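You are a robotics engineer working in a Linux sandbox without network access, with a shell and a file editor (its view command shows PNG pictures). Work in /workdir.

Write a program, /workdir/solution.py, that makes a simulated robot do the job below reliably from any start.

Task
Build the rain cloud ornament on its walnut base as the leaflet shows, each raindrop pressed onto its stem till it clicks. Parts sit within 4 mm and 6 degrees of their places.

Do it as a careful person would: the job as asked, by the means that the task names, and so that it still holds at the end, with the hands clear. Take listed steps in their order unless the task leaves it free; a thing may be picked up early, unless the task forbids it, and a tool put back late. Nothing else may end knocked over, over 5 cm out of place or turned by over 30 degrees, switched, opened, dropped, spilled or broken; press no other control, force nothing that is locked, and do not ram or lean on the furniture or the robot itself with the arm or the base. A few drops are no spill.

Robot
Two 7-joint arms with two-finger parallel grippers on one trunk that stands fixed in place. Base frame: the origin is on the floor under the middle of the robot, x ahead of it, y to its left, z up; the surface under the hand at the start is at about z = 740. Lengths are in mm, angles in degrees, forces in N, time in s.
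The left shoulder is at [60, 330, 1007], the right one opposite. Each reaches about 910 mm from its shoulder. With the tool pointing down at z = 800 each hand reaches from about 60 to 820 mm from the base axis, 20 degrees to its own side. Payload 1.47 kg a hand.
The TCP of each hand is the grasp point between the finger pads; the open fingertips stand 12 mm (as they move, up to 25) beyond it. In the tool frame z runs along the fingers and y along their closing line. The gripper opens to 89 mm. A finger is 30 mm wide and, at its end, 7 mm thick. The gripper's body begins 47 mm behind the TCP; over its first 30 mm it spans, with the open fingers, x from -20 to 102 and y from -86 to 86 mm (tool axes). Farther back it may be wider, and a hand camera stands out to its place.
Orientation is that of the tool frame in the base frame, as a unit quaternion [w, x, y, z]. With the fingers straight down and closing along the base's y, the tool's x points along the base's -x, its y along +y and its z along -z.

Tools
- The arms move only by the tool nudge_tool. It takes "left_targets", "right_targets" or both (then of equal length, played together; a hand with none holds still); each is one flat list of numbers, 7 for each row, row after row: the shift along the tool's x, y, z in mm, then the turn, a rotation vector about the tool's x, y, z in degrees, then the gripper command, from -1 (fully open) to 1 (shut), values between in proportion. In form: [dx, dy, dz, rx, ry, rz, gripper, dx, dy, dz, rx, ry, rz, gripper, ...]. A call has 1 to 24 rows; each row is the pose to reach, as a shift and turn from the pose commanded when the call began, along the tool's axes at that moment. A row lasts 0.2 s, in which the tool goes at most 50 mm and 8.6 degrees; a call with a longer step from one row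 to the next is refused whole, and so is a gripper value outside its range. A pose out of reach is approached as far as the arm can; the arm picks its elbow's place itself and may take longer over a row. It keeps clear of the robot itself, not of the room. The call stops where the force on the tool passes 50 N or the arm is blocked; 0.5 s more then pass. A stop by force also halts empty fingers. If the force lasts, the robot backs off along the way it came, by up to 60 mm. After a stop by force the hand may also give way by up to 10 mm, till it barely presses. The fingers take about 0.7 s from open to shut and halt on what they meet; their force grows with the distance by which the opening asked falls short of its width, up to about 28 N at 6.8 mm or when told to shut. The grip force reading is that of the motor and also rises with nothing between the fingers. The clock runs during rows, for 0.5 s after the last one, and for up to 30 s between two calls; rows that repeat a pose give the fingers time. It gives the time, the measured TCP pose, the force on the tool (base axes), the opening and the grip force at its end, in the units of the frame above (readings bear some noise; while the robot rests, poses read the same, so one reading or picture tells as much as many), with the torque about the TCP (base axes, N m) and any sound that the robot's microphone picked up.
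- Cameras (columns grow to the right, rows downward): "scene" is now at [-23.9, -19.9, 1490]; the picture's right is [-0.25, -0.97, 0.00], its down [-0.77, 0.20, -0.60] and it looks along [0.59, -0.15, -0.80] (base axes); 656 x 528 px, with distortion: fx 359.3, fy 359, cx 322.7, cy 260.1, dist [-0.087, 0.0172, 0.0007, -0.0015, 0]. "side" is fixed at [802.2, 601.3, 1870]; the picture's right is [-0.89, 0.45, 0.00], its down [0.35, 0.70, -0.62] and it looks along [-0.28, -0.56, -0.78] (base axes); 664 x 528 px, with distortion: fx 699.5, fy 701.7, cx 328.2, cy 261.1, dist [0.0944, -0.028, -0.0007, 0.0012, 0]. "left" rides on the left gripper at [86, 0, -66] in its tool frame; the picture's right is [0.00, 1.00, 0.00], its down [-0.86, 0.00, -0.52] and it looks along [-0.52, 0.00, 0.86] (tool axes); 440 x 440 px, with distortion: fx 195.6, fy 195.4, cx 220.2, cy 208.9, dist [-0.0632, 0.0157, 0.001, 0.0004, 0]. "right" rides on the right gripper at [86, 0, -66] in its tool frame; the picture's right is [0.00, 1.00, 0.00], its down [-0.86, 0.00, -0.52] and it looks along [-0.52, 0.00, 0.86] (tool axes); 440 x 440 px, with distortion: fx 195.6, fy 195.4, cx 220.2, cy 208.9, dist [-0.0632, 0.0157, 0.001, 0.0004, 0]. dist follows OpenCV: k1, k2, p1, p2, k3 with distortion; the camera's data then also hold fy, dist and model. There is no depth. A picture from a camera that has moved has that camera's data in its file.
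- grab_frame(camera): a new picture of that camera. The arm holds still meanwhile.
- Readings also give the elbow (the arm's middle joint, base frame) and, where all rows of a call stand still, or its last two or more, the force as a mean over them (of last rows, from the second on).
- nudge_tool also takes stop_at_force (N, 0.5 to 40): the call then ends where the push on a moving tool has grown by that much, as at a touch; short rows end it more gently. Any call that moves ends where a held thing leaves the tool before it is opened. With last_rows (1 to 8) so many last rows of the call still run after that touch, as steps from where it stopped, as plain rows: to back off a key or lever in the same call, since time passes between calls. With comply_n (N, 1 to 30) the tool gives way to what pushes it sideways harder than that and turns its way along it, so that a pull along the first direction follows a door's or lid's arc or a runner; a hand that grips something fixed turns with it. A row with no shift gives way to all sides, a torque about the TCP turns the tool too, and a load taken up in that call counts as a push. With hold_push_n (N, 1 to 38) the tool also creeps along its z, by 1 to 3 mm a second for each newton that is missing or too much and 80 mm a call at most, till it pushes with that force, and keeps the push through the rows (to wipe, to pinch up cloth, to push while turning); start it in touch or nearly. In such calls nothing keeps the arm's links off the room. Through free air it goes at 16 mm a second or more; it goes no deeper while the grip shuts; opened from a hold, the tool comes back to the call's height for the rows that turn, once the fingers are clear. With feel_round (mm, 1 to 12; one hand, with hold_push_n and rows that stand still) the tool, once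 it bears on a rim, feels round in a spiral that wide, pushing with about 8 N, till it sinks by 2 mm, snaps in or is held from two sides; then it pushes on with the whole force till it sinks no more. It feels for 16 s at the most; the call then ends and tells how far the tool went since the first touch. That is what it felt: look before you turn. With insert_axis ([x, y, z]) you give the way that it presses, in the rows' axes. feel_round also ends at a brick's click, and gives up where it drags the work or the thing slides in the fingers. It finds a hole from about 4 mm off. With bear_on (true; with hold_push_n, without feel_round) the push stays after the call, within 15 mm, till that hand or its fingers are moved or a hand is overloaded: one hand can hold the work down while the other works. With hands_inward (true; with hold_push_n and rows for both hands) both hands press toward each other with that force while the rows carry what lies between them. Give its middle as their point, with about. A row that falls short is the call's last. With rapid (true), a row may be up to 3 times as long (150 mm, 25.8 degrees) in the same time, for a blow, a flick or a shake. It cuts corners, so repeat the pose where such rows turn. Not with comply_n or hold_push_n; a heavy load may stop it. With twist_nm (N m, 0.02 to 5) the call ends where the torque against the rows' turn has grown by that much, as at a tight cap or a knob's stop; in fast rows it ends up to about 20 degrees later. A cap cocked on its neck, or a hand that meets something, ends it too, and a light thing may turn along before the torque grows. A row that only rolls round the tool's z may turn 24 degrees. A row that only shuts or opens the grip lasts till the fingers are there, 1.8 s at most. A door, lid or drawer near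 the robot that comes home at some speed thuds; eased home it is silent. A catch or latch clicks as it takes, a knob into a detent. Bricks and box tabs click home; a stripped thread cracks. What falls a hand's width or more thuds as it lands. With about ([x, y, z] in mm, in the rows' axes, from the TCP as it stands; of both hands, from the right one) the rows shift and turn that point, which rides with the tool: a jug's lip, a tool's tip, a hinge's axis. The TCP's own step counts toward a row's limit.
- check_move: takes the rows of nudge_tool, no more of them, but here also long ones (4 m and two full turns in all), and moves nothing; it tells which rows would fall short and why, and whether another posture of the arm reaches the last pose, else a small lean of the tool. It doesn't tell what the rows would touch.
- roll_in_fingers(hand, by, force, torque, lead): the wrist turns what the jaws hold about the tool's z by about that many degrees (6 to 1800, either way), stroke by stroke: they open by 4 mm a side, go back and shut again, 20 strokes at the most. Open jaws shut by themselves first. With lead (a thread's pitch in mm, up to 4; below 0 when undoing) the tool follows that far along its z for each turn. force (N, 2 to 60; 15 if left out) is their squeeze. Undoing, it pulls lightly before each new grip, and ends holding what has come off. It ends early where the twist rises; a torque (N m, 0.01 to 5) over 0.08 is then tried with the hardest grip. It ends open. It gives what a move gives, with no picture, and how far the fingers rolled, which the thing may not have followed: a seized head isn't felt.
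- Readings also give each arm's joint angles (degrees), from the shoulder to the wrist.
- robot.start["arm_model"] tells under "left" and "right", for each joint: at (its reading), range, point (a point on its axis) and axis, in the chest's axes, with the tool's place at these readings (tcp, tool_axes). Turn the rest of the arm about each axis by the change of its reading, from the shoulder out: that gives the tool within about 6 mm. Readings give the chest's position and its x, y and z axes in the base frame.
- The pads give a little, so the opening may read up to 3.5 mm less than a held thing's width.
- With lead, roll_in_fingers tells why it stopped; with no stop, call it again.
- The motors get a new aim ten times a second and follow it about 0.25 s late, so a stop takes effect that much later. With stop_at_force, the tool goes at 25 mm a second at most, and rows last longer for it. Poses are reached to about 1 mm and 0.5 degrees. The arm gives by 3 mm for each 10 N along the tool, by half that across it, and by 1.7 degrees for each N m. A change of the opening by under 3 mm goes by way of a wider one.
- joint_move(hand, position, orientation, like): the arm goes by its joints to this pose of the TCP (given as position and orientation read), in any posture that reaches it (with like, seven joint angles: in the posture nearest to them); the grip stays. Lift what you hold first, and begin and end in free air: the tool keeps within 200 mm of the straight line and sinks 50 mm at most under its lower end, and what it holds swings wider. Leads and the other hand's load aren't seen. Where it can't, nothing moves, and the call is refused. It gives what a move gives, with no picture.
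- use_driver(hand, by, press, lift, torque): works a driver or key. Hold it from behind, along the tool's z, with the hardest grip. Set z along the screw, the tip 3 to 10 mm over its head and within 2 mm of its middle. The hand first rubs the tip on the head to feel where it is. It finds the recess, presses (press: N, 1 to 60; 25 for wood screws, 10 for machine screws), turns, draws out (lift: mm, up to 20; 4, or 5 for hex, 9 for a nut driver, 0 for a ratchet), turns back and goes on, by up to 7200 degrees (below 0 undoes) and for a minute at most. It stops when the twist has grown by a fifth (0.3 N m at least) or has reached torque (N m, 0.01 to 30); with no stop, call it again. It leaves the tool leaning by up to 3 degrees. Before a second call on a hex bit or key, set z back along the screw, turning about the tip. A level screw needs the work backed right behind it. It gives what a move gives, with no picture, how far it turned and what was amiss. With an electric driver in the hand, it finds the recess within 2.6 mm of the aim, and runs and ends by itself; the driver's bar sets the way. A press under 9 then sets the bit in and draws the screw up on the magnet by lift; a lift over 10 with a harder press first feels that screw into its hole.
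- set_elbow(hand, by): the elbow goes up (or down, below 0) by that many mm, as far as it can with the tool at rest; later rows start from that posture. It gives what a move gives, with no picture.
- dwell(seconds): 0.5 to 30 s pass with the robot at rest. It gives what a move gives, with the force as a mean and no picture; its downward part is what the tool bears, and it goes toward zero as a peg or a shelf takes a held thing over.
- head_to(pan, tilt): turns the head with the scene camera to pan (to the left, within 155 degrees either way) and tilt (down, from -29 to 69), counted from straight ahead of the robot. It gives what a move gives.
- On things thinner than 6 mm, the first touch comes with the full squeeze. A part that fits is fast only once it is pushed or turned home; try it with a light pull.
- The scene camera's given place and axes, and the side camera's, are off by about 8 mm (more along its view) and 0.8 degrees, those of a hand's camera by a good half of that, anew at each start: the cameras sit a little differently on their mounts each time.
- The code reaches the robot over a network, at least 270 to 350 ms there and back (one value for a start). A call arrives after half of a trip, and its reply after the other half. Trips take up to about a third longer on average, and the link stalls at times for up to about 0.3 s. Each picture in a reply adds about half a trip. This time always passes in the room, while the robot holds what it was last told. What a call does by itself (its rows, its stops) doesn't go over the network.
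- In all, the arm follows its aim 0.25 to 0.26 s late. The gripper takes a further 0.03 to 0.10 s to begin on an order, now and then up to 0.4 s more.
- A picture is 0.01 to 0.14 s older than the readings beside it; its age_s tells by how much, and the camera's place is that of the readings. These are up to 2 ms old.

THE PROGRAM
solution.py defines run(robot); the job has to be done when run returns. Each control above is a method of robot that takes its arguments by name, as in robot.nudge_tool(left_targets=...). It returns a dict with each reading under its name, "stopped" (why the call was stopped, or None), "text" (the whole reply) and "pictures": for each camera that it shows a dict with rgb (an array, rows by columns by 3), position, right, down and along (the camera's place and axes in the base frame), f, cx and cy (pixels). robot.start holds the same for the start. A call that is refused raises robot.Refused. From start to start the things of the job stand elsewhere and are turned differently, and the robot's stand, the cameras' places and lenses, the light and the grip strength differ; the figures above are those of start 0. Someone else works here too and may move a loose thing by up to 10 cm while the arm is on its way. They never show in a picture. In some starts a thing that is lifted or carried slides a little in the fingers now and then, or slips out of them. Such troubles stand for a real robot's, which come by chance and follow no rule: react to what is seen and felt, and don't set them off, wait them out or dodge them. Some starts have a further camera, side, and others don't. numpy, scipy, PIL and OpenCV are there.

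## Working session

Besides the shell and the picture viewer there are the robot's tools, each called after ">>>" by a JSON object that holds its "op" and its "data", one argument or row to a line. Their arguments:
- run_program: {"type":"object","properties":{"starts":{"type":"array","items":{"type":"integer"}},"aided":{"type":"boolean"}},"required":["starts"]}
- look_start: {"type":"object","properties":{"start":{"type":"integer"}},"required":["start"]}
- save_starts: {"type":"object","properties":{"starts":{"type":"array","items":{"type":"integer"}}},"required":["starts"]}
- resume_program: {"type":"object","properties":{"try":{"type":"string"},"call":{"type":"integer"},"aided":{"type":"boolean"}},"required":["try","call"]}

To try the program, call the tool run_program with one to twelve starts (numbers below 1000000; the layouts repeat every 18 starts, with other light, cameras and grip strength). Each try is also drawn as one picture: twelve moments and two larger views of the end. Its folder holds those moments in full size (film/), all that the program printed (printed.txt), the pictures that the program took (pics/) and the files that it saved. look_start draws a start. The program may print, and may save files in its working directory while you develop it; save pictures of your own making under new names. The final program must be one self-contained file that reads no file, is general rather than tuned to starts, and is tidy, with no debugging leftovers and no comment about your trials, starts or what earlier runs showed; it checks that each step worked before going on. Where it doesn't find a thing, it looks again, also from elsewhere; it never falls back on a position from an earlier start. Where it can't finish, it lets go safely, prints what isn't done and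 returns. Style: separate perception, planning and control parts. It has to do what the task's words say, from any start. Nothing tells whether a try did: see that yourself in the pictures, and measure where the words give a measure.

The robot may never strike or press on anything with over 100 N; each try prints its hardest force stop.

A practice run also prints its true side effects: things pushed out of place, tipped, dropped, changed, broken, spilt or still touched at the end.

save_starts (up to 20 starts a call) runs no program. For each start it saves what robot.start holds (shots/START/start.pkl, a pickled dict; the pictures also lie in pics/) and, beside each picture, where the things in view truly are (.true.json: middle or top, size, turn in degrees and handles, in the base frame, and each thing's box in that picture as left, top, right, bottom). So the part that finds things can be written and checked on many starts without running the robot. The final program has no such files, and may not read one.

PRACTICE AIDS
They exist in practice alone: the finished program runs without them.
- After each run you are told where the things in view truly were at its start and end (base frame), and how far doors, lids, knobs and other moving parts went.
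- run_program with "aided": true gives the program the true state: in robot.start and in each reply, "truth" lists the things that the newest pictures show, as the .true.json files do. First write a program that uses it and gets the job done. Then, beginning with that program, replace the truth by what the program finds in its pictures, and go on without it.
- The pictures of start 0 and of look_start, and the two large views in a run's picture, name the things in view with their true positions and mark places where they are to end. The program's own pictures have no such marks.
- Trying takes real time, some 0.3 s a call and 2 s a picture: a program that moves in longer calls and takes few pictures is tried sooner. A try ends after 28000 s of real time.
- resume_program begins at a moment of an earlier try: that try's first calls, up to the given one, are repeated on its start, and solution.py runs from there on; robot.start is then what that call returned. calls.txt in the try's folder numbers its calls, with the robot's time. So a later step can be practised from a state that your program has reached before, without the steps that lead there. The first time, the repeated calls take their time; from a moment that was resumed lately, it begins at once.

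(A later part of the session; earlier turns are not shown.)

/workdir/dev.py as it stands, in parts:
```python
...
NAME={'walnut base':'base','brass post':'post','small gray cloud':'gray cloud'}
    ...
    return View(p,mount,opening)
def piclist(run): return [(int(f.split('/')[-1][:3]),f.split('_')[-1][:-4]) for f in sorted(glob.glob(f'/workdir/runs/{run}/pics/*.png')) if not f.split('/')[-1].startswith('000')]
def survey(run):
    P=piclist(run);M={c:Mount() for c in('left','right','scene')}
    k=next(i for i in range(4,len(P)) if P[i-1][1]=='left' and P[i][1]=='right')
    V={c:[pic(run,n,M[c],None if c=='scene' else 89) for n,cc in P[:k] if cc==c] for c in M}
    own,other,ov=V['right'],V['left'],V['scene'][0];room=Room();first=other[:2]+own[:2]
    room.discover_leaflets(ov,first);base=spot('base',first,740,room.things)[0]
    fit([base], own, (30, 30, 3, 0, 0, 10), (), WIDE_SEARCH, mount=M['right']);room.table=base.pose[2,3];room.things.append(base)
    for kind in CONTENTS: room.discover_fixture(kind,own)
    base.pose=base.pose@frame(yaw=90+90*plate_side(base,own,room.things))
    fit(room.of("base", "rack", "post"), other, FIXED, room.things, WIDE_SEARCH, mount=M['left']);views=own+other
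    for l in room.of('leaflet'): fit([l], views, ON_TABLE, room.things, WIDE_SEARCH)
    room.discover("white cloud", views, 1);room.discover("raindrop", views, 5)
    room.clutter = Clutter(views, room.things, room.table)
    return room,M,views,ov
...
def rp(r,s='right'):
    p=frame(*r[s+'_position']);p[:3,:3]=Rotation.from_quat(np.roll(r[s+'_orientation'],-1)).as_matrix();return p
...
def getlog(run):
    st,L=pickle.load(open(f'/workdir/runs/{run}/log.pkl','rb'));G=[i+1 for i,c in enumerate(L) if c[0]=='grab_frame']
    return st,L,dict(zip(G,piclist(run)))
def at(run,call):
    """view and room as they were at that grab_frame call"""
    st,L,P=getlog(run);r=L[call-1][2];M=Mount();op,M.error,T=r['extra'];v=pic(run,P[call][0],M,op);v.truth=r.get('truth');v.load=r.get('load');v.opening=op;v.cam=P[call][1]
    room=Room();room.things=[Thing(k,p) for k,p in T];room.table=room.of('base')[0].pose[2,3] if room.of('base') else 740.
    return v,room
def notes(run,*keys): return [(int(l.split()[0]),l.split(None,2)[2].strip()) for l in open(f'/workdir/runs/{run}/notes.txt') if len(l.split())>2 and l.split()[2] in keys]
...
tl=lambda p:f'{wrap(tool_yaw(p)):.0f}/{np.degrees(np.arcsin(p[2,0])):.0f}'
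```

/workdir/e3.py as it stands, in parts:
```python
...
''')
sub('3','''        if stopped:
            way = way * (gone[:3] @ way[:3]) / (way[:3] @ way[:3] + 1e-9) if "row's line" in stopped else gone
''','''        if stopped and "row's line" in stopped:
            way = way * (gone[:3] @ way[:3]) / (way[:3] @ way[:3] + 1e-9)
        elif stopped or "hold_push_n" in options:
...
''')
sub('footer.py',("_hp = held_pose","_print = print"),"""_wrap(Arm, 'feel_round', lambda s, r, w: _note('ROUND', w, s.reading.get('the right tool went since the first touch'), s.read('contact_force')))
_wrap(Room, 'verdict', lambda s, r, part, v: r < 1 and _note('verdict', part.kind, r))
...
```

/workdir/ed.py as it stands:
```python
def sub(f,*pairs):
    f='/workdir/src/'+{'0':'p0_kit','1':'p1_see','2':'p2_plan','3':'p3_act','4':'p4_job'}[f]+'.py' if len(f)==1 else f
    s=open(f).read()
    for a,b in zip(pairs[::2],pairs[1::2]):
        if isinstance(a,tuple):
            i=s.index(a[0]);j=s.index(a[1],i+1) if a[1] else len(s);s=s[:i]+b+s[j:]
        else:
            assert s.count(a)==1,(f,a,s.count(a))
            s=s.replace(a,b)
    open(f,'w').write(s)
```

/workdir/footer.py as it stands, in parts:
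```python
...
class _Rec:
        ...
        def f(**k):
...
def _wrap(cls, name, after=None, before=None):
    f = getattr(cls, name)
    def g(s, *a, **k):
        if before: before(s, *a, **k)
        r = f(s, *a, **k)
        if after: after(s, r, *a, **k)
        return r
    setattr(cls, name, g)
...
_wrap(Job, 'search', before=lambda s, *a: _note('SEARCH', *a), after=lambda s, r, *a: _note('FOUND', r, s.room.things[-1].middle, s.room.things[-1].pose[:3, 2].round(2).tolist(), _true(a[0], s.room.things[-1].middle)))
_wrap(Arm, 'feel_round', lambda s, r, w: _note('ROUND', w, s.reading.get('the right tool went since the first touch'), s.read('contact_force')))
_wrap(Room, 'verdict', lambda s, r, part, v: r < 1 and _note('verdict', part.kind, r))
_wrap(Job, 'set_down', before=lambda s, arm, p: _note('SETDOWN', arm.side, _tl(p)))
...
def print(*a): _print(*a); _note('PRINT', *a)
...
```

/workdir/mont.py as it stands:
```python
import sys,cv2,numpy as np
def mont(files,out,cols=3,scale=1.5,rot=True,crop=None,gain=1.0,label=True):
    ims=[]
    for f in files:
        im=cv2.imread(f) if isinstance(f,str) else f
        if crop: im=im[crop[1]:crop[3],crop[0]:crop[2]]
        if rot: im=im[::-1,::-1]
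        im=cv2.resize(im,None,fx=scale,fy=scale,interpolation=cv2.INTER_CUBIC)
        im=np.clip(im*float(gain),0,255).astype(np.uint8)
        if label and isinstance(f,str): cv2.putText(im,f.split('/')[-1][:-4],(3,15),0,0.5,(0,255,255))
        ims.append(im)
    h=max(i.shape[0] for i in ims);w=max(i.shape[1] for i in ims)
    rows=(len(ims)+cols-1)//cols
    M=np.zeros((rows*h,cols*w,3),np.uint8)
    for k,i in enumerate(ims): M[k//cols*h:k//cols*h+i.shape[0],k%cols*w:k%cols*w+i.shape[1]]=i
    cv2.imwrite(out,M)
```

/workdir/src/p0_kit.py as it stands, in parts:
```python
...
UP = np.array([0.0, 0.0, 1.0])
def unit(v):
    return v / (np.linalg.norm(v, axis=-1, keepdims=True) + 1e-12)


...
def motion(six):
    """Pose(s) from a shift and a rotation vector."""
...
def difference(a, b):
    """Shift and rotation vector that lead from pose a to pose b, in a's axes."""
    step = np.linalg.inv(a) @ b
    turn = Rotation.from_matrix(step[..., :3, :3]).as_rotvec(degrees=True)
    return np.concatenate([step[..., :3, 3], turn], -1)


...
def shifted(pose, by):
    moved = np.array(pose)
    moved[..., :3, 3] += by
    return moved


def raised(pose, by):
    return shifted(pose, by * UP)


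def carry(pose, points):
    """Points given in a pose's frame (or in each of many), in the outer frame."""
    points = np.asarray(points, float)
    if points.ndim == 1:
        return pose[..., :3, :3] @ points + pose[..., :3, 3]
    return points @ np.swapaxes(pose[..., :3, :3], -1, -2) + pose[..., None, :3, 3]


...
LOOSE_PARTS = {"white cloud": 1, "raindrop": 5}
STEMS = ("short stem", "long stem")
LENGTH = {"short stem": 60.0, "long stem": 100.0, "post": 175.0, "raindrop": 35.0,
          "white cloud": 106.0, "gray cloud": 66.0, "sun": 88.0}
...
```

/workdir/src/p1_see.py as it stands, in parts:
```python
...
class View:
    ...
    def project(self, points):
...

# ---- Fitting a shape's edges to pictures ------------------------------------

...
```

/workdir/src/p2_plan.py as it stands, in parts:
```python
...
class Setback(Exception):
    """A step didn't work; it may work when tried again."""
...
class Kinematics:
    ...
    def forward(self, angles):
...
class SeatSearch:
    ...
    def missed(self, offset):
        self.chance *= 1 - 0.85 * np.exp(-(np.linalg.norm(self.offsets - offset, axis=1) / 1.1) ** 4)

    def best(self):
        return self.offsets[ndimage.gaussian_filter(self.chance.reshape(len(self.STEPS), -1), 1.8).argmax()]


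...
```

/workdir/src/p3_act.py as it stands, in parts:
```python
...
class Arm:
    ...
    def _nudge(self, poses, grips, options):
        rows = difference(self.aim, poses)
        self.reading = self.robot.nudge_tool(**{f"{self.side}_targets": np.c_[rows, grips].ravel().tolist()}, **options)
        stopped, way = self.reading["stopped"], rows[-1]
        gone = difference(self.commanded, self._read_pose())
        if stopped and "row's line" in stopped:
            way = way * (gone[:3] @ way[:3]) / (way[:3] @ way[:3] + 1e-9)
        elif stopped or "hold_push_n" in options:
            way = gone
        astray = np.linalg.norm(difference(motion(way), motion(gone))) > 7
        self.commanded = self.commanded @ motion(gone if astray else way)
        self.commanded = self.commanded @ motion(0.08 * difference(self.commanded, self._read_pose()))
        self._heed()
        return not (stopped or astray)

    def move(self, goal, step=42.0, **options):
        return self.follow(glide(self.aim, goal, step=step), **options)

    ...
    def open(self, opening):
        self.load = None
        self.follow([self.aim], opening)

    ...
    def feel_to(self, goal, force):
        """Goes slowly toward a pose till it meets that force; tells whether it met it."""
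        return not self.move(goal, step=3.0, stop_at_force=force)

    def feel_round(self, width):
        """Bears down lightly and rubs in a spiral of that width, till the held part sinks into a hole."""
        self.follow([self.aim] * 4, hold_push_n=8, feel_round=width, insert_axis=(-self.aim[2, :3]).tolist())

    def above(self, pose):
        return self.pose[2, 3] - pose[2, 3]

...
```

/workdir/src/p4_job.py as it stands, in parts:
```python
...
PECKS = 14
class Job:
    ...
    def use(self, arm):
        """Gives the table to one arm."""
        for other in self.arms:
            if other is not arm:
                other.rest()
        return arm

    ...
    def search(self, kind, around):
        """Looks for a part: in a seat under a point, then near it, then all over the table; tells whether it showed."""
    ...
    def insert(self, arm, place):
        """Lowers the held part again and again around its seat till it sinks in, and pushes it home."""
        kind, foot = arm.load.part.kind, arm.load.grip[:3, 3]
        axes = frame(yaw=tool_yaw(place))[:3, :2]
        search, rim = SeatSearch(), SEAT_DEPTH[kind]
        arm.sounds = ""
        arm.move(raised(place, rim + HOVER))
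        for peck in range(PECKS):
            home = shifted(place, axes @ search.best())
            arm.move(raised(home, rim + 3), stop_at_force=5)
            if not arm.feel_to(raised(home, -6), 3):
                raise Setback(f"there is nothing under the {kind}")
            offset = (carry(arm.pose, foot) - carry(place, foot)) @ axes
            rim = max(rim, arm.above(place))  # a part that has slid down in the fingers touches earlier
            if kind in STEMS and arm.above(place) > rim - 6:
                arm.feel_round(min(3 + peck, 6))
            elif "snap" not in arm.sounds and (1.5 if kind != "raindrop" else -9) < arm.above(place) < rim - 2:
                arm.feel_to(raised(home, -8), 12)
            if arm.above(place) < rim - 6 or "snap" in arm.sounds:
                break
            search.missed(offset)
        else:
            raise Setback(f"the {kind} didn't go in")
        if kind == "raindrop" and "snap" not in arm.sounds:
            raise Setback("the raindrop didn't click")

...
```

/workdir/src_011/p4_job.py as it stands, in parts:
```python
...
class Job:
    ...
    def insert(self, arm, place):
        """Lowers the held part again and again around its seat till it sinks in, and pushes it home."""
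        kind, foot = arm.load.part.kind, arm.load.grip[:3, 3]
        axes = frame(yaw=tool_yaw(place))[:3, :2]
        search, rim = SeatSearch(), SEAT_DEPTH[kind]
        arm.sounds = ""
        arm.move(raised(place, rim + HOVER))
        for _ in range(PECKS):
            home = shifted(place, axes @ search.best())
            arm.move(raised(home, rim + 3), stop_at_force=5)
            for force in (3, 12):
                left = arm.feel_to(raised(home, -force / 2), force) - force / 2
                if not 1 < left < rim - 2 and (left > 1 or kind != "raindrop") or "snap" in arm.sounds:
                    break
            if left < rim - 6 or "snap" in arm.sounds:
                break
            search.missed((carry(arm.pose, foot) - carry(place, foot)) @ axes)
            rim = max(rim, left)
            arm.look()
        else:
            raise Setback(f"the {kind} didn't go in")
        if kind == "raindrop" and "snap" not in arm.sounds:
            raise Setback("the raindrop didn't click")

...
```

>>> {"op": "run_program", "data": {
  "starts": [0,5,6,9],
  "aided": true
}}

```text
start 0: the program ran to its end; ended at 367 s after 209 calls; force stops 0; side effects: rc stem1 is still touched; picture: runs/013_start0/film.png
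truly, at the start (base frame, mm): walnut base middle [422.0, -240.0, 753.0], turned -168.0 degrees; brass post middle [642.0, 110.0, 832.0], turned -90.0 degrees; brass post middle [642.0, -10.0, 832.0], turned -90.0 degrees; short stem middle [598.0, 90.0, 775.0], turned -90.0 degrees; long stem middle [642.0, 70.0, 795.0], turned -90.0 degrees; short stem middle [598.0, 50.0, 775.0], turned -90.0 degrees; long stem middle [642.0, 30.0, 795.0], turned -90.0 degrees; short stem middle [598.0, 10.0, 775.0], turned -90.0 degrees; white cloud middle [707.0, -408.0, 793.0], turned -86.0 degrees; small gray cloud middle [540.0, -410.0, 779.0], turned -90.0 degrees; sun middle [540.0, -500.0, 790.0], turned -90.0 degrees; raindrop middle [605.0, -239.0, 758.0], turned -68.0 degrees; raindrop middle [466.0, 200.0, 758.0], turned -175.0 degrees; raindrop middle [630.0, -181.0, 758.0], turned 31.0 degrees; raindrop middle [494.0, 98.0, 758.0], turned -146.0 degrees; raindrop middle [503.0, -86.0, 758.0], turned 9.0 degrees
truly, at the end (base frame, mm): walnut base middle [421.0, -239.0, 753.0], turned -168.0 degrees; brass post middle [642.0, 110.0, 832.0], turned -90.0 degrees; brass post middle [642.0, -10.0, 832.0], turned -90.0 degrees; short stem middle [493.0, -226.0, 800.0], turned -122.0 degrees; long stem middle [642.0, 70.0, 795.0], turned -90.0 degrees; short stem middle [598.0, 50.0, 775.0], turned -90.0 degrees; long stem middle [642.0, 30.0, 795.0], turned -90.0 degrees; short stem middle [598.0, 10.0, 775.0], turned -90.0 degrees; white cloud middle [707.0, -408.0, 793.0], turned -86.0 degrees; small gray cloud middle [540.0, -410.0, 779.0], turned -90.0 degrees; sun middle [540.0, -500.0, 790.0], turned -90.0 degrees; raindrop middle [605.0, -239.0, 758.0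], turned -68.0 degrees; raindrop middle [466.0, 200.0, 758.0], turned -175.0 degrees; raindrop middle [630.0, -181.0, 758.0], turned 31.0 degrees; raindrop middle [494.0, 98.0, 758.0], turned -146.0 degrees; raindrop middle [503.0, -86.0, 758.0], turned 9.0 degrees
t 366.4 cpu 10

start 5: the program ran to its end; ended at 356 s after 208 calls; force stops 0; side effects: rc stem1 is still touched; picture: runs/013_start5/film.png
truly, at the start (base frame, mm): walnut base middle [450.0, -180.0, 753.0], turned -15.0 degrees; brass post middle [642.0, 110.0, 832.0], turned -90.0 degrees; brass post middle [642.0, -10.0, 832.0], turned -90.0 degrees; short stem middle [598.0, 90.0, 775.0], turned -90.0 degrees; long stem middle [642.0, 70.0, 795.0], turned -90.0 degrees; short stem middle [598.0, 50.0, 775.0], turned -90.0 degrees; long stem middle [642.0, 30.0, 795.0], turned -90.0 degrees; short stem middle [598.0, 10.0, 775.0], turned -90.0 degrees; white cloud middle [642.0, -451.0, 793.0], turned -87.0 degrees; small gray cloud middle [540.0, -410.0, 779.0], turned -90.0 degrees; sun middle [540.0, -500.0, 790.0], turned -90.0 degrees; raindrop middle [796.0, 67.0, 758.0], turned 179.0 degrees; raindrop middle [710.0, 101.0, 758.0], turned -68.0 degrees; raindrop middle [384.0, 33.0, 758.0], turned -38.0 degrees; raindrop middle [471.0, -348.0, 758.0], turned -62.0 degrees; raindrop middle [447.0, -56.0, 758.0], turned -167.0 degrees
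truly, at the end (base frame, mm): walnut base middle [450.0, -181.0, 753.0], turned -14.0 degrees; brass post middle [642.0, 110.0, 832.0], turned -90.0 degrees; brass post middle [642.0, -10.0, 832.0], turned -90.0 degrees; short stem middle [380.0, -161.0, 800.0], turned -149.0 degrees; long stem middle [642.0, 70.0, 795.0], turned -90.0 degrees; short stem middle [598.0, 50.0, 775.0], turned -90.0 degrees; long stem middle [642.0, 30.0, 795.0], turned -90.0 degrees; short stem middle [598.0, 10.0, 775.0], turned -90.0 degrees; white cloud middle [642.0, -451.0, 793.0], turned -87.0 degrees; small gray cloud middle [540.0, -410.0, 779.0], turned -90.0 degrees; sun middle [540.0, -500.0, 790.0], turned -90.0 degrees; raindrop middle [796.0, 67.0, 758.0], turned 179.0 degrees; raindrop middle [710.0, 101.0, 758.0], turned -68.0 degrees; raindrop middle [384.0, 33.0, 758.0], turned -38.0 degrees; raindrop middle [471.0, -348.0, 758.0], turned -62.0 degrees; raindrop middle [447.0, -56.0, 758.0], turned -167.0 degrees
t 355.5 cpu 11

start 6: the program ran to its end; ended at 369 s after 210 calls; force stops 0; side effects: rc stem1 is still touched; picture: runs/013_start6/film.png
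truly, at the start (base frame, mm): walnut base middle [474.0, -213.0, 753.0], turned 0.0 degrees; brass post middle [642.0, 110.0, 832.0], turned -90.0 degrees; brass post middle [642.0, -10.0, 832.0], turned -90.0 degrees; short stem middle [598.0, 90.0, 775.0], turned -90.0 degrees; long stem middle [642.0, 70.0, 795.0], turned -90.0 degrees; short stem middle [598.0, 50.0, 775.0], turned -90.0 degrees; long stem middle [642.0, 30.0, 795.0], turned -90.0 degrees; short stem middle [598.0, 10.0, 775.0], turned -90.0 degrees; white cloud middle [733.0, -433.0, 793.0], turned -116.0 degrees; small gray cloud middle [540.0, -410.0, 779.0], turned -90.0 degrees; sun middle [540.0, -500.0, 790.0], turned -90.0 degrees; raindrop middle [375.0, 60.0, 758.0], turned 98.0 degrees; raindrop middle [704.0, -71.0, 758.0], turned -173.0 degrees; raindrop middle [665.0, -213.0, 758.0], turned -95.0 degrees; raindrop middle [631.0, -102.0, 758.0], turned 144.0 degrees; raindrop middle [460.0, 8.0, 758.0], turned 80.0 degrees
truly, at the end (base frame, mm): walnut base middle [473.0, -213.0, 753.0], turned 0.0 degrees; brass post middle [642.0, 110.0, 832.0], turned -90.0 degrees; brass post middle [642.0, -10.0, 832.0], turned -90.0 degrees; short stem middle [403.0, -213.0, 797.0], turned -164.0 degrees; long stem middle [642.0, 70.0, 795.0], turned -90.0 degrees; short stem middle [598.0, 50.0, 775.0], turned -90.0 degrees; long stem middle [642.0, 30.0, 795.0], turned -90.0 degrees; short stem middle [598.0, 10.0, 775.0], turned -90.0 degrees; white cloud middle [733.0, -433.0, 793.0], turned -116.0 degrees; small gray cloud middle [540.0, -410.0, 779.0], turned -90.0 degrees; sun middle [540.0, -500.0, 790.0], turned -90.0 degrees; raindrop middle [375.0, 60.0, 758.0], turned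 98.0 degrees; raindrop middle [704.0, -71.0, 758.0], turned -173.0 degrees; raindrop middle [665.0, -213.0, 758.0], turned -95.0 degrees; raindrop middle [631.0, -102.0, 758.0], turned 144.0 degrees; raindrop middle [460.0, 8.0, 758.0], turned 80.0 degrees
t 368.5 cpu 11

start 9: the program ran to its end; ended at 355 s after 207 calls; force stops 0; side effects: rc stem1 is still touched; picture: runs/013_start9/film.png
truly, at the start (base frame, mm): walnut base middle [379.0, -283.0, 753.0], turned -168.0 degrees; brass post middle [642.0, 110.0, 832.0], turned -90.0 degrees; brass post middle [642.0, -10.0, 832.0], turned -90.0 degrees; short stem middle [598.0, 90.0, 775.0], turned -90.0 degrees; long stem middle [642.0, 70.0, 795.0], turned -90.0 degrees; short stem middle [598.0, 50.0, 775.0], turned -90.0 degrees; long stem middle [642.0, 30.0, 795.0], turned -90.0 degrees; short stem middle [598.0, 10.0, 775.0], turned -90.0 degrees; white cloud middle [655.0, -443.0, 793.0], turned -114.0 degrees; small gray cloud middle [540.0, -410.0, 779.0], turned -90.0 degrees; sun middle [540.0, -500.0, 790.0], turned -90.0 degrees; raindrop middle [519.0, 102.0, 758.0], turned 158.0 degrees; raindrop middle [314.0, 17.0, 758.0], turned 112.0 degrees; raindrop middle [603.0, -245.0, 758.0], turned -25.0 degrees; raindrop middle [351.0, -155.0, 758.0], turned -169.0 degrees; raindrop middle [410.0, -57.0, 758.0], turned 91.0 degrees
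truly, at the end (base frame, mm): walnut base middle [378.0, -283.0, 753.0], turned -168.0 degrees; brass post middle [642.0, 110.0, 832.0], turned -90.0 degrees; brass post middle [642.0, -10.0, 832.0], turned -90.0 degrees; short stem middle [450.0, -267.0, 799.0], turned -151.0 degrees; long stem middle [642.0, 70.0, 795.0], turned -90.0 degrees; short stem middle [598.0, 50.0, 775.0], turned -90.0 degrees; long stem middle [642.0, 30.0, 795.0], turned -90.0 degrees; short stem middle [598.0, 10.0, 775.0], turned -90.0 degrees; white cloud middle [655.0, -443.0, 793.0], turned -114.0 degrees; small gray cloud middle [540.0, -410.0, 779.0], turned -90.0 degrees; sun middle [540.0, -500.0, 790.0], turned -90.0 degrees; raindrop middle [519.0, 102.0, 758.0], turned 158.0 degrees; raindrop middle [314.0, 17.0, 758.0], turned 112.0 degrees; raindrop middle [603.0, -245.0, 758.0], turned -25.0 degrees; raindrop middle [351.0, -155.0, 758.0], turned -169.0 degrees; raindrop middle [410.0, -57.0, 758.0], turned 91.0 degrees
t 354.4 cpu 11
```

```bash
cd /workdir && grep -h REF runs/013*/notes.txt | cut -d' ' -f3- | sort | uniq -c; for m in A B C D -; do for s in 0 5 6 9; do echo -n "$m $s: "; grep "TRY $m" runs/013_start$s/notes.txt | awk '{printf "%s>%.0f ",$5,$6}'; echo; done; done; grep -h "TRY [CD]" runs/013_start0/notes.txt | head -4
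```

```text
A 0: 17.0>17 17.3>17 17.8>18 17.8>18 17.6>17 17.9>18 18.0>18 18.1>18 18.0>18 17.7>18 
A 5: 17.0>17 16.6>-0 18.0>18 17.4>18 17.9>18 17.1>17 17.8>18 17.2>17 17.9>18 17.8>18 
A 6: 17.1>17 17.2>17 17.0>17 17.9>18 17.7>18 17.1>17 17.9>18 17.8>18 17.9>18 17.9>18 
A 9: 18.2>18 16.9>0 16.9>0 17.9>18 18.4>17 17.8>18 17.6>18 17.0>0 16.8>17 
B 0: 16.7>0 16.9>-0 18.1>18 18.0>18 17.1>17 17.0>17 17.6>-0 17.6>18 17.2>17 18.0>18 
B 5: 17.2>17 17.5>-0 17.9>18 16.7>-0 16.2>0 17.8>18 17.1>17 17.8>18 16.1>-0 
B 6: 17.7>18 17.3>-0 17.8>18 17.9>18 17.6>18 16.9>17 17.9>18 17.7>-0 17.9>18 17.5>18 
B 9: 16.9>0 18.2>18 17.4>18 18.1>18 18.4>18 17.9>17 18.2>18 17.2>-0 16.6>0 
C 0: 16.6>-0 18.0>18 18.0>18 18.2>18 17.9>18 18.0>17 17.9>18 16.7>0 17.9>18 
C 5: 18.1>18 17.8>18 17.3>17 17.2>17 17.8>18 16.9>13 17.1>11 17.8>18 17.9>18 
C 6: 17.3>14 17.5>17 18.0>18 17.5>17 18.0>18 17.6>18 18.0>18 18.0>18 17.6>17 17.7>18 
C 9: 17.6>17 18.1>17 17.3>17 18.2>18 18.3>18 18.1>18 18.0>18 17.1>-0 17.4>0 
D 0: 17.8>18 18.0>18 17.2>17 18.0>-0 18.1>18 17.0>0 17.9>18 18.0>18 17.8>18 
D 5: 17.5>-0 17.5>18 16.8>17 17.4>17 17.4>18 16.3>-0 17.6>18 17.8>18 17.9>18 
D 6: 17.0>17 18.1>18 18.2>18 17.9>18 17.6>18 17.4>17 17.8>18 17.8>18 17.9>18 
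D 9: 17.4>18 17.5>18 18.1>18 17.7>18 18.1>18 18.0>18 17.0>-0 17.5>18 17.9>18 
- 0: -0.0>-0 -0.1>-0 0.2>0 -0.3>-0 
- 5: -0.1>-0 -0.2>-0 -0.3>-0 0.0>0 -0.3>-0 
- 6: 0.1>0 -0.1>-0 -0.3>-0 
- 9: -0.0>-0 0.2>0 0.2>0 0.2>0 -0.0>-0 -0.0>-0 
59 t138 TRY C 16.6 -0.0 [-2.0, -1.5, 7.7] 
63 t144 TRY D 17.8 17.5 [-0.2, -0.2, 0.1] row's line, as far along as the tool got
75 t165 TRY C 18.0 18.0 [-0.6, -0.8, 3.8] 
79 t170 TRY D 18.0 18.0 [0.3, 0.4, -0.3] row's line, as far along as the tool got
```

```bash
cd /workdir
cat > e5.py <<'E'
from ed import sub
sub('3',('    def feel_round','    def above'),'','step=3.0, stop_at_force=force','step=1.4, stop_at_force=force',
'''        if stopped and "row's line" in stopped:
            way = way * (gone[:3] @ way[:3]) / (way[:3] @ way[:3] + 1e-9)
        elif stopped or "hold_push_n" in options:
            way = gone
        astray = np.linalg.norm(difference(motion(way), motion(gone))) > 7
''','''        if stopped:
            way = way * (gone[:3] @ way[:3]) / (way[:3] @ way[:3] + 1e-9) if "row's line" in stopped else gone
        astray = np.linalg.norm(difference(motion(way), motion(gone))) > 7 + 0.015 * np.linalg.norm(way[:3])
''')
sub('0','STEMS = ("short stem", "long stem")\n','')
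sub('2','1 - 0.85 * np.exp(-(np.linalg.norm(self.offsets - offset, axis=1) / 1.1) ** 4)','1 - 0.7 * np.exp(-np.linalg.norm(self.offsets - offset, axis=1) ** 4)')
sub('4',('        for peck in range(PECKS):','        else:\n            raise Setback(f"the {kind} didn'),'''        for _ in range(PECKS):
            home = shifted(place, axes @ search.best())
            arm.move(raised(home, rim + 3), stop_at_force=5)
            for force in (3, 6, 15):
                if not arm.feel_to(raised(home, -4 - force / 3), force):
                    raise Setback(f"there is nothing under the {kind}")
                left = arm.above(place)
                rim = max(rim, left)  # a part that has slid down in the fingers touches earlier
                if ("snap" in arm.sounds if kind == "raindrop" else left < 1.5) or force > 3 and left > rim - 2.5:
                    break
            if left < rim - 6 or "snap" in arm.sounds:
                break
            search.missed((carry(arm.pose, foot) - carry(place, foot)) @ axes)
''')
sub('footer.py',("_wrap(Arm, 'feel_round'","_wrap(Room, 'verdict'"),"")
E
python e5.py; python - <<'E'
from dev import *
for run in ('012_start6','012_start16','012_start5','012_start4'):
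    st,L,P=getlog(run);cs=[c for c,l in notes(run,'PRINT') if 'fell short' in l]
    for c in cs[:4] if run!='012_start16' else cs[1:4]:
        n,k,r=L[c-1];row=np.reshape(k.get('right_targets',[0]*7),(-1,7))[-1];prev=next(x[2] for x in L[c-2::-1] if 'right_position' in x[2])
        print(run,c,'miss',difference(motion(row[:6]),np.linalg.inv(rp(prev))@rp(r)).round(),rp(r)[:3,3].round(),tl(rp(r)),np.int32(prev['right_joint angles']),np.int32(r['right_joint angles']),[ (a,b) for a,b in r.items() if not a.startswith(('left','right','chest','head','truth','time','stops'))])
print(st['arm_model']['right']['range'])
E
grep -B3 -m2 "fell short" runs/012_start6/notes.txt | cut -c1-140
```

```text
012_start6 261 miss [-175.  163.   55.   43.    9.   89.] [ 156. -368.  886.] -57/-19 [-99 -50  22 161  23  78  23] [-56 -68  18 172  18  94   2] [('stopped', None)]
012_start6 265 miss [-357.  -34.   89.   62.    4.  134.] [ 156. -368.  920.] -57/-19 [-49 -67  10 168  12  98   9] [-49 -67  10 167  12  98   9] [('stopped', None)]
012_start6 269 miss [-344.  -34.  137.   70.    7.  130.] [ 156. -368.  920.] -57/-19 [-49 -67  10 167  12  98   9] [-49 -67  10 167  12  98   9] [('stopped', None)]
012_start6 273 miss [-344.  -34.  137.   70.    7.  130.] [ 156. -368.  920.] -57/-19 [-49 -67  10 167  12  98   9] [-49 -67  10 167  12  98   9] [('stopped', None)]
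012_start16 269 miss [-108.   36. -317.  -17.    9.   26.] [ 190.  -42. 1078.] 60/36 [-87 -97   3 144  40 135 -84] [ -94 -115   -5  147   91  168  -63] [('stopped', None)]
012_start16 273 miss [  6.  74. -78. -17.  -7.  22.] [ 251.  112. 1110.] 63/37 [ -90 -108   -2  140   87  165  -66] [ -84 -115   14  129  129  145  -31] [('stopped', None)]
012_start16 277 miss [  32.   26. -268.  -14.    7.    6.] [ 225.  119. 1121.] 72/40 [ -86 -109   12  124  128  147  -32] [ -84 -115   14  132  137  148  -32] [('stopped', None)]
012_start5 526 miss [-145.  -67.   23.   -2.    7.  -18.] [ 409. -744. 1014.] -89/-5 [-137  -43  101   82   40   76   13] [-175  -51   87   85   52   99    6] [('stopped', None)]
012_start4 522 miss [-49. -45.  52. -12.   0. -58.] [ 202. -473.  922.] -49/-12 [-160   69  129  155  -37   94   44] [-165   68  131  155  -35   93   45] [('stopped', 'stopped in row 3 (right hand): the arm was blocked; the commanded pose is now the measured one'), ('the right upper arm leant on something, up to 36 N', ''), ('hardest press of base, trunk or arm so far', '31 N'), ('stopped in row 3 (right hand)', 'the arm was blocked; the commanded pose is now the measured one')]
[[-175.0, 175.0], [-116.0, 118.0], [-175.0, 175.0], [-3.0, 181.0], [-175.0, 175.0], [-95.0, 178.0], [-175.0, 175.0]]
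260 t664 FOUND True [189.7 -34.2 744.3] [-0.0, 1.0, 0.0] {'name': 'short stem', 'centre': [401.0, -211.0, 778.0], 'size': [8.0, 8.0, 60.0], 
260 t664 TAKE r short stem [190. -13. 770.] yaw90 tilt-38 cost2.4
261 t669 SHORT right hand out of reach, approached as far as the arm can row 9 (row 9: the arm would meet the robot's body; short by 7.0 mm 
261 t669 PRINT short stem at +0 mm: the right arm fell short: out of reach
264 t674 TAKE r short stem [190. -15. 770.] yaw90 tilt-30 cost2.2
265 t676 SHORT right hand out of reach, approached as far as the arm can row 1 (row 1: the arm would meet the robot's body; short by 9.0 mm 
265 t676 PRINT short stem at +0 mm: the right arm fell short: out of reach
```

```bash
cd /workdir && cat > t24.py <<'E'
from dev import *
import matplotlib;matplotlib.use('Agg');import matplotlib.pyplot as plt
E
python t24.py 2>&1 | tail -1; cat > t24.py <<'E'
from dev import *
def swivel(K,r,s='right'):
    _,p,_=K.forward(np.array([r[s+'_joint angles']]));p=p[0];ax=unit(p[5]-p[1]);e=p[3]-p[1];e-=ax*(e@ax);u=unit(UP-ax*ax[2])
    return np.degrees(np.arctan2(np.cross(u,e)@ax,u@e)),p
if __name__=='__main__':
  for run in sum((runs(a) for a in sys.argv[1:]),[]):
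    st,L,P=getlog(run)
    class Rb: start=st;Refused=KeyError
    K=Job(Rb).arms[1].kinematics;R=[r for n,k,r in L[12:] if 'right_position' in r]
    S=np.array([swivel(K,r)[0] for r in R]);J=np.array([r['right_joint angles'] for r in R]);E=np.array([r['right_elbow'] for r in R])
    print(run,'sw',np.int32(np.quantile(S,[0,.5,1])),'J',np.int32(J.min(0)),np.int32(J.max(0)),'Ez',int(E[:,2].min()),'Ey',int(E[:,1].max()))
E
python t24.py 011 012 | sed 's/  */ /g'
```

```text
ModuleNotFoundError: No module named 'matplotlib'
011_start0 sw [-8 0 21] J [ -36 -43 -38 58 -43 28 -135] [ 38 55 29 156 29 93 110] Ez 1131 Ey -150
011_start2 sw [-19 24 46] J [ -98 -29 -26 55 -70 29 -135] [ 27 63 106 152 27 107 120] Ez 1113 Ey -209
011_start4 sw [-17 20 44] J [ -86 -30 -40 53 -69 30 -134] [ 27 69 124 144 34 92 118] Ez 1074 Ey -192
011_start6 sw [-10 0 16] J [ -43 -35 -28 47 -45 28 -133] [ 30 56 25 149 34 96 108] Ez 1126 Ey -188
011_start8 sw [-25 3 72] J [ -41 -54 -52 56 -42 18 -128] [ 46 51 30 146 46 108 105] Ez 1149 Ey -176
011_start9 sw [-48 0 70] J [ -16 -62 -136 51 -67 29 -121] [139 63 8 162 82 107 146] Ez 1113 Ey -100
011_start10 sw [-9 1 16] J [ -36 -46 -44 58 -26 30 -134] [ 43 63 15 158 30 92 142] Ez 1092 Ey -180
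011_start12 sw [-69 6 70] J [-163 -74 -16 53 -62 33 -135] [ 27 68 137 142 86 110 120] Ez 1075 Ey -97
011_start13 sw [-75 -23 46] J [-151 -75 -10 45 -55 31 -143] [ 28 63 149 146 97 124 108] Ez 1037 Ey -85
011_start14 sw [-29 4 32] J [ -54 -28 -43 50 -52 24 -146] [ 36 58 64 148 41 91 114] Ez 1126 Ey -171
011_start15 sw [-29 24 49] J [-115 -34 -34 53 -70 28 -139] [ 27 63 122 153 34 105 120] Ez 1110 Ey -177
011_start17 sw [-13 12 27] J [ -85 -25 -34 40 -72 17 -135] [ 43 67 61 144 119 116 120] Ez 1074 Ey -173
012_start0 sw [-43 1 77] J [-146 -55 -22 57 -47 26 -135] [ 38 59 150 155 54 112 162] Ez 1117 Ey -108
012_start1 sw [-6 12 34] J [ -67 -27 -13 40 -41 38 -148] [ 27 54 56 139 34 127 118] Ez 1141 Ey -274
012_start2 sw [-2 8 28] J [ -53 -29 -10 56 -29 31 -135] [ 27 54 48 128 40 106 121] Ez 1141 Ey -260
012_start3 sw [-52 1 61] J [-165 -63 -120 51 -59 11 -135] [115 51 149 160 98 114 112] Ez 1118 Ey -77
012_start4 sw [-44 15 99] J [-165 -48 -25 54 -74 12 -149] [ 27 93 149 162 134 126 141] Ez 1003 Ey -157
012_start5 sw [-79 0 36] J [-175 -79 -43 41 -76 23 -156] [ 46 51 148 155 83 112 130] Ez 1037 Ey -37
012_start6 sw [-53 1 67] J [-157 -68 -49 52 -64 18 -136] [ 60 81 151 172 107 110 134] Ez 1027 Ey -97
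012_start8 sw [-83 -24 57] J [-160 -82 -34 54 -77 33 -146] [ 48 58 137 160 122 107 158] Ez 1056 Ey -56
012_start11 sw [-3 10 51] J [ -52 -33 -15 39 -67 22 -125] [ 27 68 84 139 16 111 156] Ez 1087 Ey -185
012_start12 sw [-50 8 73] J [-159 -72 -67 53 -79 27 -151] [ 56 68 150 164 82 111 155] Ez 1064 Ey -92
012_start13 sw [-67 -12 52] J [-147 -72 -17 52 -124 4 -143] [ 27 65 127 144 106 114 122] Ez 1079 Ey -85
012_start16 sw [-169 -30 174] J [-168 -115 -15 55 -48 25 -131] [ 27 59 126 147 142 168 102] Ez 925 Ey -31
```

```bash
cd /workdir && for s in 6 8 12 13 5 16; do echo "== $s"; grep "SEARCH\|FOUND" runs/012_start$s/notes.txt | sed "s/'size.*//; s/{'name'.*centre'://; s/  */ /g" | awk '!s[$3 $5 $6 $7]++' | cut -c1-100 | paste - - | grep -v raindrop | head -7; done; python - <<'E'
from dev import *
st,L,P=getlog('012_start6')
for c in P:
    for t in L[c-1][2].get('truth') or []:
        if t['tilt']>30: print(c,t);sys.exit()
E
```

```text
== 6
48 t120 SEARCH short stem [558.4 56.9 873.6]	79 t191 FOUND True [590.4 764.8 744.3] [0.08, -1.0, 0.0] [620.0, 72.0, 774.0], 
108 t263 SEARCH short stem [ 476.3 -183.7 924.3]	127 t310 FOUND True [525.6 514.1 744.3] [-0.01, -1.0, 0.0] [619.0, 69.0, 774.0], 
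130 t326 SEARCH short stem [590.4 764.8 744.3]	260 t664 FOUND True [189.7 -34.2 744.3] [-0.0, 1.0, 0.0] [401.0, -211.0, 778.0], 
336 t829 SEARCH long stem [ 536.2 -117. 881. ]	346 t852 FOUND True [543.9 -73.4 744.3] [-0.42, -0.91, 0.0] [540.0, -70.0, 744.0], 
373 t936 SEARCH long stem [ 511. -213.3 798.3]	396 t991 FOUND True [ 544.5 -187.1 770.3] [-0.75, -0.66, 0.0] [545.0, -184.0, 770.0], 
423 t1060 SEARCH post [642.2 -11. 850.7]	439 t1096 FOUND True [ 679.3 -100.4 745.3] [0.46, -0.89, 0.0] [680.0, -101.0, 760.0], 
466 t1157 SEARCH post [639. -22.9 785.3]	476 t1180 FOUND True [676.3 -97.6 745.3] [-0.49, 0.87, 0.0] [678.0, -98.0, 760.0], 
== 8
49 t121 SEARCH short stem [ 586.5 -127.8 837.2]	97 t212 FOUND True [514. 417.8 744.3] [0.01, 1.0, 0.0] [598.0, 90.0, 775.0], 
139 t324 SEARCH short stem [514. 417.8 744.3]	230 t555 FOUND True [504.6 470.3 744.3] [-0.01, 1.0, 0.0] [587.0, -128.0, 778.0], 
233 t566 SEARCH short stem [504.6 470.3 744.3]	269 t654 FOUND True [1005.1 330.6 744.3] [0.09, 1.0, 0.0] [587.0, -128.0, 778.0], 
272 t667 SEARCH short stem [1005.1 330.6 744.3]	292 t712 FOUND True [504.2 410.4 744.3] [0.08, 1.0, 0.0] [587.0, -128.0, 778.0], 
295 t724 SEARCH short stem [504.2 410.4 744.3]	330 t814 FOUND True [1004.7 332.8 744.3] [0.06, 1.0, 0.0] [587.0, -128.0, 778.0], 
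348 t867 SEARCH long stem [ 588.6 -164.8 782.7]	424 t1031 FOUND True [504.9 473.8 744.3] [-0.02, 1.0, 0.0] [642.0, 70.0, 795.0], 
441 t1072 SEARCH long stem [504.9 473.8 744.3]	498 t1217 FOUND True [674.4 264.2 744.3] [-0.02, -1.0, 0.0] [589.0, -164.0, 798.0], 
== 12
48 t115 SEARCH short stem [603.8 -45.4 890.2]	60 t145 FOUND True [765.7 101.8 743.5] [-0.5, 0.86, 0.0] [648.0, 40.0, 775.0], 
89 t229 SEARCH short stem [ 594.2 -191.3 853.6]	117 t299 FOUND True [750.5 350.7 743.5] [-0.21, -0.98, 0.0] [585.0, -37.0, 744.0], 
120 t318 SEARCH short stem [765.7 101.8 743.5]	140 t376 FOUND True [ 609.6 -153.6 743.5] [-0.0, 1.0, 0.0] [607.0, -153.0, 744.0], 
160 t429 SEARCH short stem [750.5 350.7 743.5]	222 t595 FOUND True [542.4 737.2 743.5] [-0.09, 1.0, 0.0] [585.0, -37.0, 744.0], 
225 t606 SEARCH short stem [542.4 737.2 743.5]	266 t709 FOUND True [ 149.7 -804.6 743.5] [-0.33, -0.94, 0.0] [571.0, -323.0, 778.0], 
272 t726 SEARCH short stem [ 149.7 -804.6 743.5]	292 t774 FOUND True [585.5 -35.4 743.5] [0.87, 0.5, 0.0] [585.0, -37.0, 744.0], 
330 t869 SEARCH long stem [691.4 20.8 808.1]	385 t1009 FOUND True [ 155.7 -572.8 743.5] [0.2, 0.98, 0.0] [692.0, -20.0, 795.0], 
== 13
48 t114 SEARCH short stem [ 582.7 -133.2 800.3]	64 t144 FOUND True [501.8 540.7 744.5] [0.01, -1.0, 0.0] [598.0, 90.0, 775.0], 
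91 t216 SEARCH short stem [ 511.6 -119.7 856.5]	101 t235 FOUND True [499.6 628.9 744.5] [-0.0, -1.0, 0.0] [441.0, -96.0, 744.0], 
104 t252 SEARCH short stem [501.8 540.7 744.5]	164 t393 FOUND True [ 577.8 -166.3 770.5] [-0.37, -0.93, 0.0] [577.0, -165.0, 770.0], 
182 t443 SEARCH short stem [499.6 628.9 744.5]	204 t503 FOUND True [656.9 567.8 744.5] [0.01, -1.0, 0.0] [441.0, -96.0, 744.0], 
207 t514 SEARCH short stem [656.9 567.8 744.5]	226 t560 FOUND True [706. 391.5 744.5] [0.45, 0.89, 0.0] [580.0, -131.0, 778.0], 
249 t630 SEARCH long stem [642.7 30.8 810.6]	252 t637 FOUND True [642. 30.5 795.5] [0.0, 0.0, 1.0] [642.0, 30.0, 795.0], 
279 t712 SEARCH long stem [ 581.4 -238.6 863.6]	331 t831 FOUND True [ 662.6 -338.7 744.5] [-0.5, 0.87, 0.0] [662.0, -339.0, 744.0], 
== 5
115 t339 SEARCH long stem [ 415.6 -170.1 798.1]	152 t415 FOUND True [ 417.9 -147.3 770.1] [-0.13, -0.99, 0.0] [419.0, -147.0, 770.0], 
175 t474 SEARCH long stem [ 417.9 -147.3 770.1]	234 t609 FOUND True [672.9 263.5 744.1] [-0.01, -1.0, 0.0] [416.0, -146.0, 770.0], 
237 t621 SEARCH long stem [672.9 263.5 744.1]	249 t653 FOUND True [844.9 231.6 744.1] [0.68, -0.73, 0.0] [416.0, -146.0, 770.0], 
252 t665 SEARCH long stem [844.9 231.6 744.1]	263 t690 FOUND True [1038.9 167.2 744.1] [0.87, -0.49, 0.0] [416.0, -146.0, 770.0], 
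266 t702 SEARCH long stem [1038.9 167.2 744.1]	327 t856 FOUND True [672.9 265.1 744.1] [-0.01, -1.0, 0.0] [416.0, -146.0, 770.0], 
== 16
64 t163 SEARCH short stem [599.7 90.8 785.1]	68 t173 FOUND True [598.4 89.9 774.9] [0.0, 0.0, 1.0] [598.0, 90.0, 775.0], 
110 t264 SEARCH long stem [ 570.3 -342. 831.8]	228 t542 FOUND True [ 525.5 -298. 743.9] [0.52, -0.85, 0.0] [529.0, -316.0, 744.0], 
249 t594 SEARCH long stem [ 525.5 -298. 743.9]	266 t628 FOUND True [193.1 235.9 743.9] [-0.0, -1.0, 0.0] [529.0, -316.0, 744.0], 
50 {'name': 'short stem', 'centre': [620.0, 72.0, 774.0], 'size': [8.0, 8.0, 60.0], 'yaw': 118.0, 'tilt': 90, 'foot_top_z': [768.0, 780.0]}
```

```bash
cd /workdir && grep -A40 "FORCED sun" runs/012_start2/notes.txt | grep -v "feel" | cut -c1-150 | head -14; grep -A14 "FORCED sun" runs/012_start2/notes.txt | grep feel
```

```text
86 t198 FORCED sun
86 t198 PRINT sun at +60 mm: the sun slipped out of the fingers
89 t203 SEARCH sun [ 541.1 -499.6 1044.6]
91 t206 verdict sun -1
93 t210 FOUND True [ 541.  -500.3  790.7] [0.0, 0.0, 1.0] {'name': 'sun', 'centre': [541.0, -469.0, 799.0], 'size': [57.0, 10.0, 88.0], 'yaw': -90.0, 
93 t210 TAKE r sun [ 541. -498.  818.] yaw-90 tilt15 cost0.3
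101 t227 held sun true-est(tool) [-27.6  -0.2 -16.3] tilt 40 w 9.6 27.9
101 t227 track white cloud True 0.43 [-1.2 -0.2 -0.2] true-est [-0.6 -1.1 -0.7]
101 t227 INSERT [ 579. -247. 1042.] yaw-92 tilt15
108 t238 verdict sun 0
110 t244 verdict sun -1
112 t248 SEATED ('sun', 60.0) [ 578. -316. 1203.] yaw-91 tilt-12 [-18  17  19  56   6 106  93]
112 t248 TAKE r gray cloud [ 541. -410.  806.] yaw-90 tilt0 cost0.4
121 t268 FORCED gray cloud
97 t218 feel 4 [ 0.1 -2.3  0.4] [-0.3, 0.0, -0.5] 
104 t233 feel 3 [ 0.7 -0.9 13.2] [0.3, -0.4, 0.9] stop
105 t235 feel 12 [ 1.5 -0.6 14.9] [-0.5, 0.3, 2.0] stop
```

```bash
cd /workdir && cat > t25.py <<'E'
from dev import *
# collect views with lying parts
D=[]
for run in runs('012'):
    st,L,P=getlog(run)
    for c in P:
        r=L[c-1][2]
        if 'extra' not in r or r.get('load'): continue
        for t in r.get('truth') or []:
            if t['tilt']>30:
                p=next(iter(r['pictures'].values()));D.append((run,c,NAME.get(t['name'],t['name']),np.array(t['centre']),t['tilt'],np.linalg.norm(np.array(t['centre'])-p['position'])))
pickle.dump(D,open('/tmp/lying.pkl','wb'))
G=collections.defaultdict(list)
for d in D: G[d[0],d[2],tuple(np.round(d[3][:2]/25))].append(d)
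ims=[]
for k,g in G.items():
    if 'stem' not in k[1] and 'gray' not in k[1]: continue
    g=sorted(g,key=lambda d:d[5]);far=min(g,key=lambda d:abs(d[5]-360))
    if g[0][5]>330: continue
    for d in (min(g,key=lambda d:abs(d[5]-220)),far):
        v,_=at(d[0],d[1]);im=cv2.getRectSubPix(np.uint8(np.clip(v.rgb[...,::-1]*1.3,0,255)),(100,100),tuple(map(float,v.project(d[3]))));im=cv2.resize(im,None,fx=1.6,fy=1.6,interpolation=cv2.INTER_CUBIC)
        cv2.putText(im,f'{d[0][9:]}:{d[1]} {d[5]:.0f}',(2,12),0,.4,(0,255,255));ims.append(im)
ims=ims[:40];ims+=[ims[0]*0]*(-len(ims)%8)
cv2.imwrite('/tmp/a.png',np.vstack([np.hstack(ims[i:i+8]) for i in range(0,len(ims),8)]))
E
python t25.py
```

```text
Traceback (most recent call last):
  File "/workdir/t25.py", line 21, in <module>
    v,_=at(d[0],d[1]);im=cv2.getRectSubPix(np.uint8(np.clip(v.rgb[...,::-1]*1.3,0,255)),(100,100),tuple(map(float,v.project(d[3]))));im=cv2.resize(im,None,fx=1.6,fy=1.6,interpolation=cv2.INTER_CUBIC)
        ~~^^^^^^^^^^^
  File "/workdir/dev.py", line 63, in at
    st,L,P=getlog(run);r=L[call-1][2];M=Mount();op,M.error,T=r['extra'];v=pic(run,P[call][0],M,op);v.truth=r.get('truth');v.load=r.get('load');v.opening=op;v.cam=P[call][1]
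                                                                          ~~~^^^^^^^^^^^^^^^^^^^^^
  File "/workdir/dev.py", line 32, in pic
    f=glob.glob(f'/workdir/runs/{run}/pics/{n:03d}_*.png')[0];p=json.load(open(f[:-3]+'json'));p['rgb']=cv2.imread(f)[...,::-1]
      ~~~~~~~~~~~~~~~~~~~~~~~~~~~~~~~~~~~~~~~~~~~~~~~~~~~~^^^
IndexError: list index out of range
```

View /tmp/a.png

```text
The path /tmp/a.png does not exist. Please provide a valid path.
```

```bash
cd /workdir && python - <<'E'
from dev import *
for run in runs('012'):
    st,L,P=getlog(run);print(run,sum(c[0]=='grab_frame' for c in L),len(piclist(run)),end=' | ')
E
ls runs/012_start12/pics | sort -n | tail -3; python - <<'E'
import sys;sys.path.insert(0,'/workdir')
from ed import sub
sub('/workdir/dev.py',('def piclist','def survey'),'''def piclist(run): return sorted((int(f.split('/')[-1].split('_')[0]),f.split('_')[-1][:-4]) for f in glob.glob(f'/workdir/runs/{run}/pics/*.png') if not f.split('/')[-1].startswith('000'))
''')
E
python t25.py
```

```text
012_start0 83 83 | 012_start1 58 58 | 012_start2 40 40 | 012_start3 273 273 | 012_start4 202 202 | 012_start5 169 169 | 012_start6 146 146 | 012_start8 277 277 | 012_start11 82 82 | 012_start12 391 391 | 012_start13 122 122 | 012_start16 131 131 | 1097_left.png
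1099_left.json
1099_left.png
```

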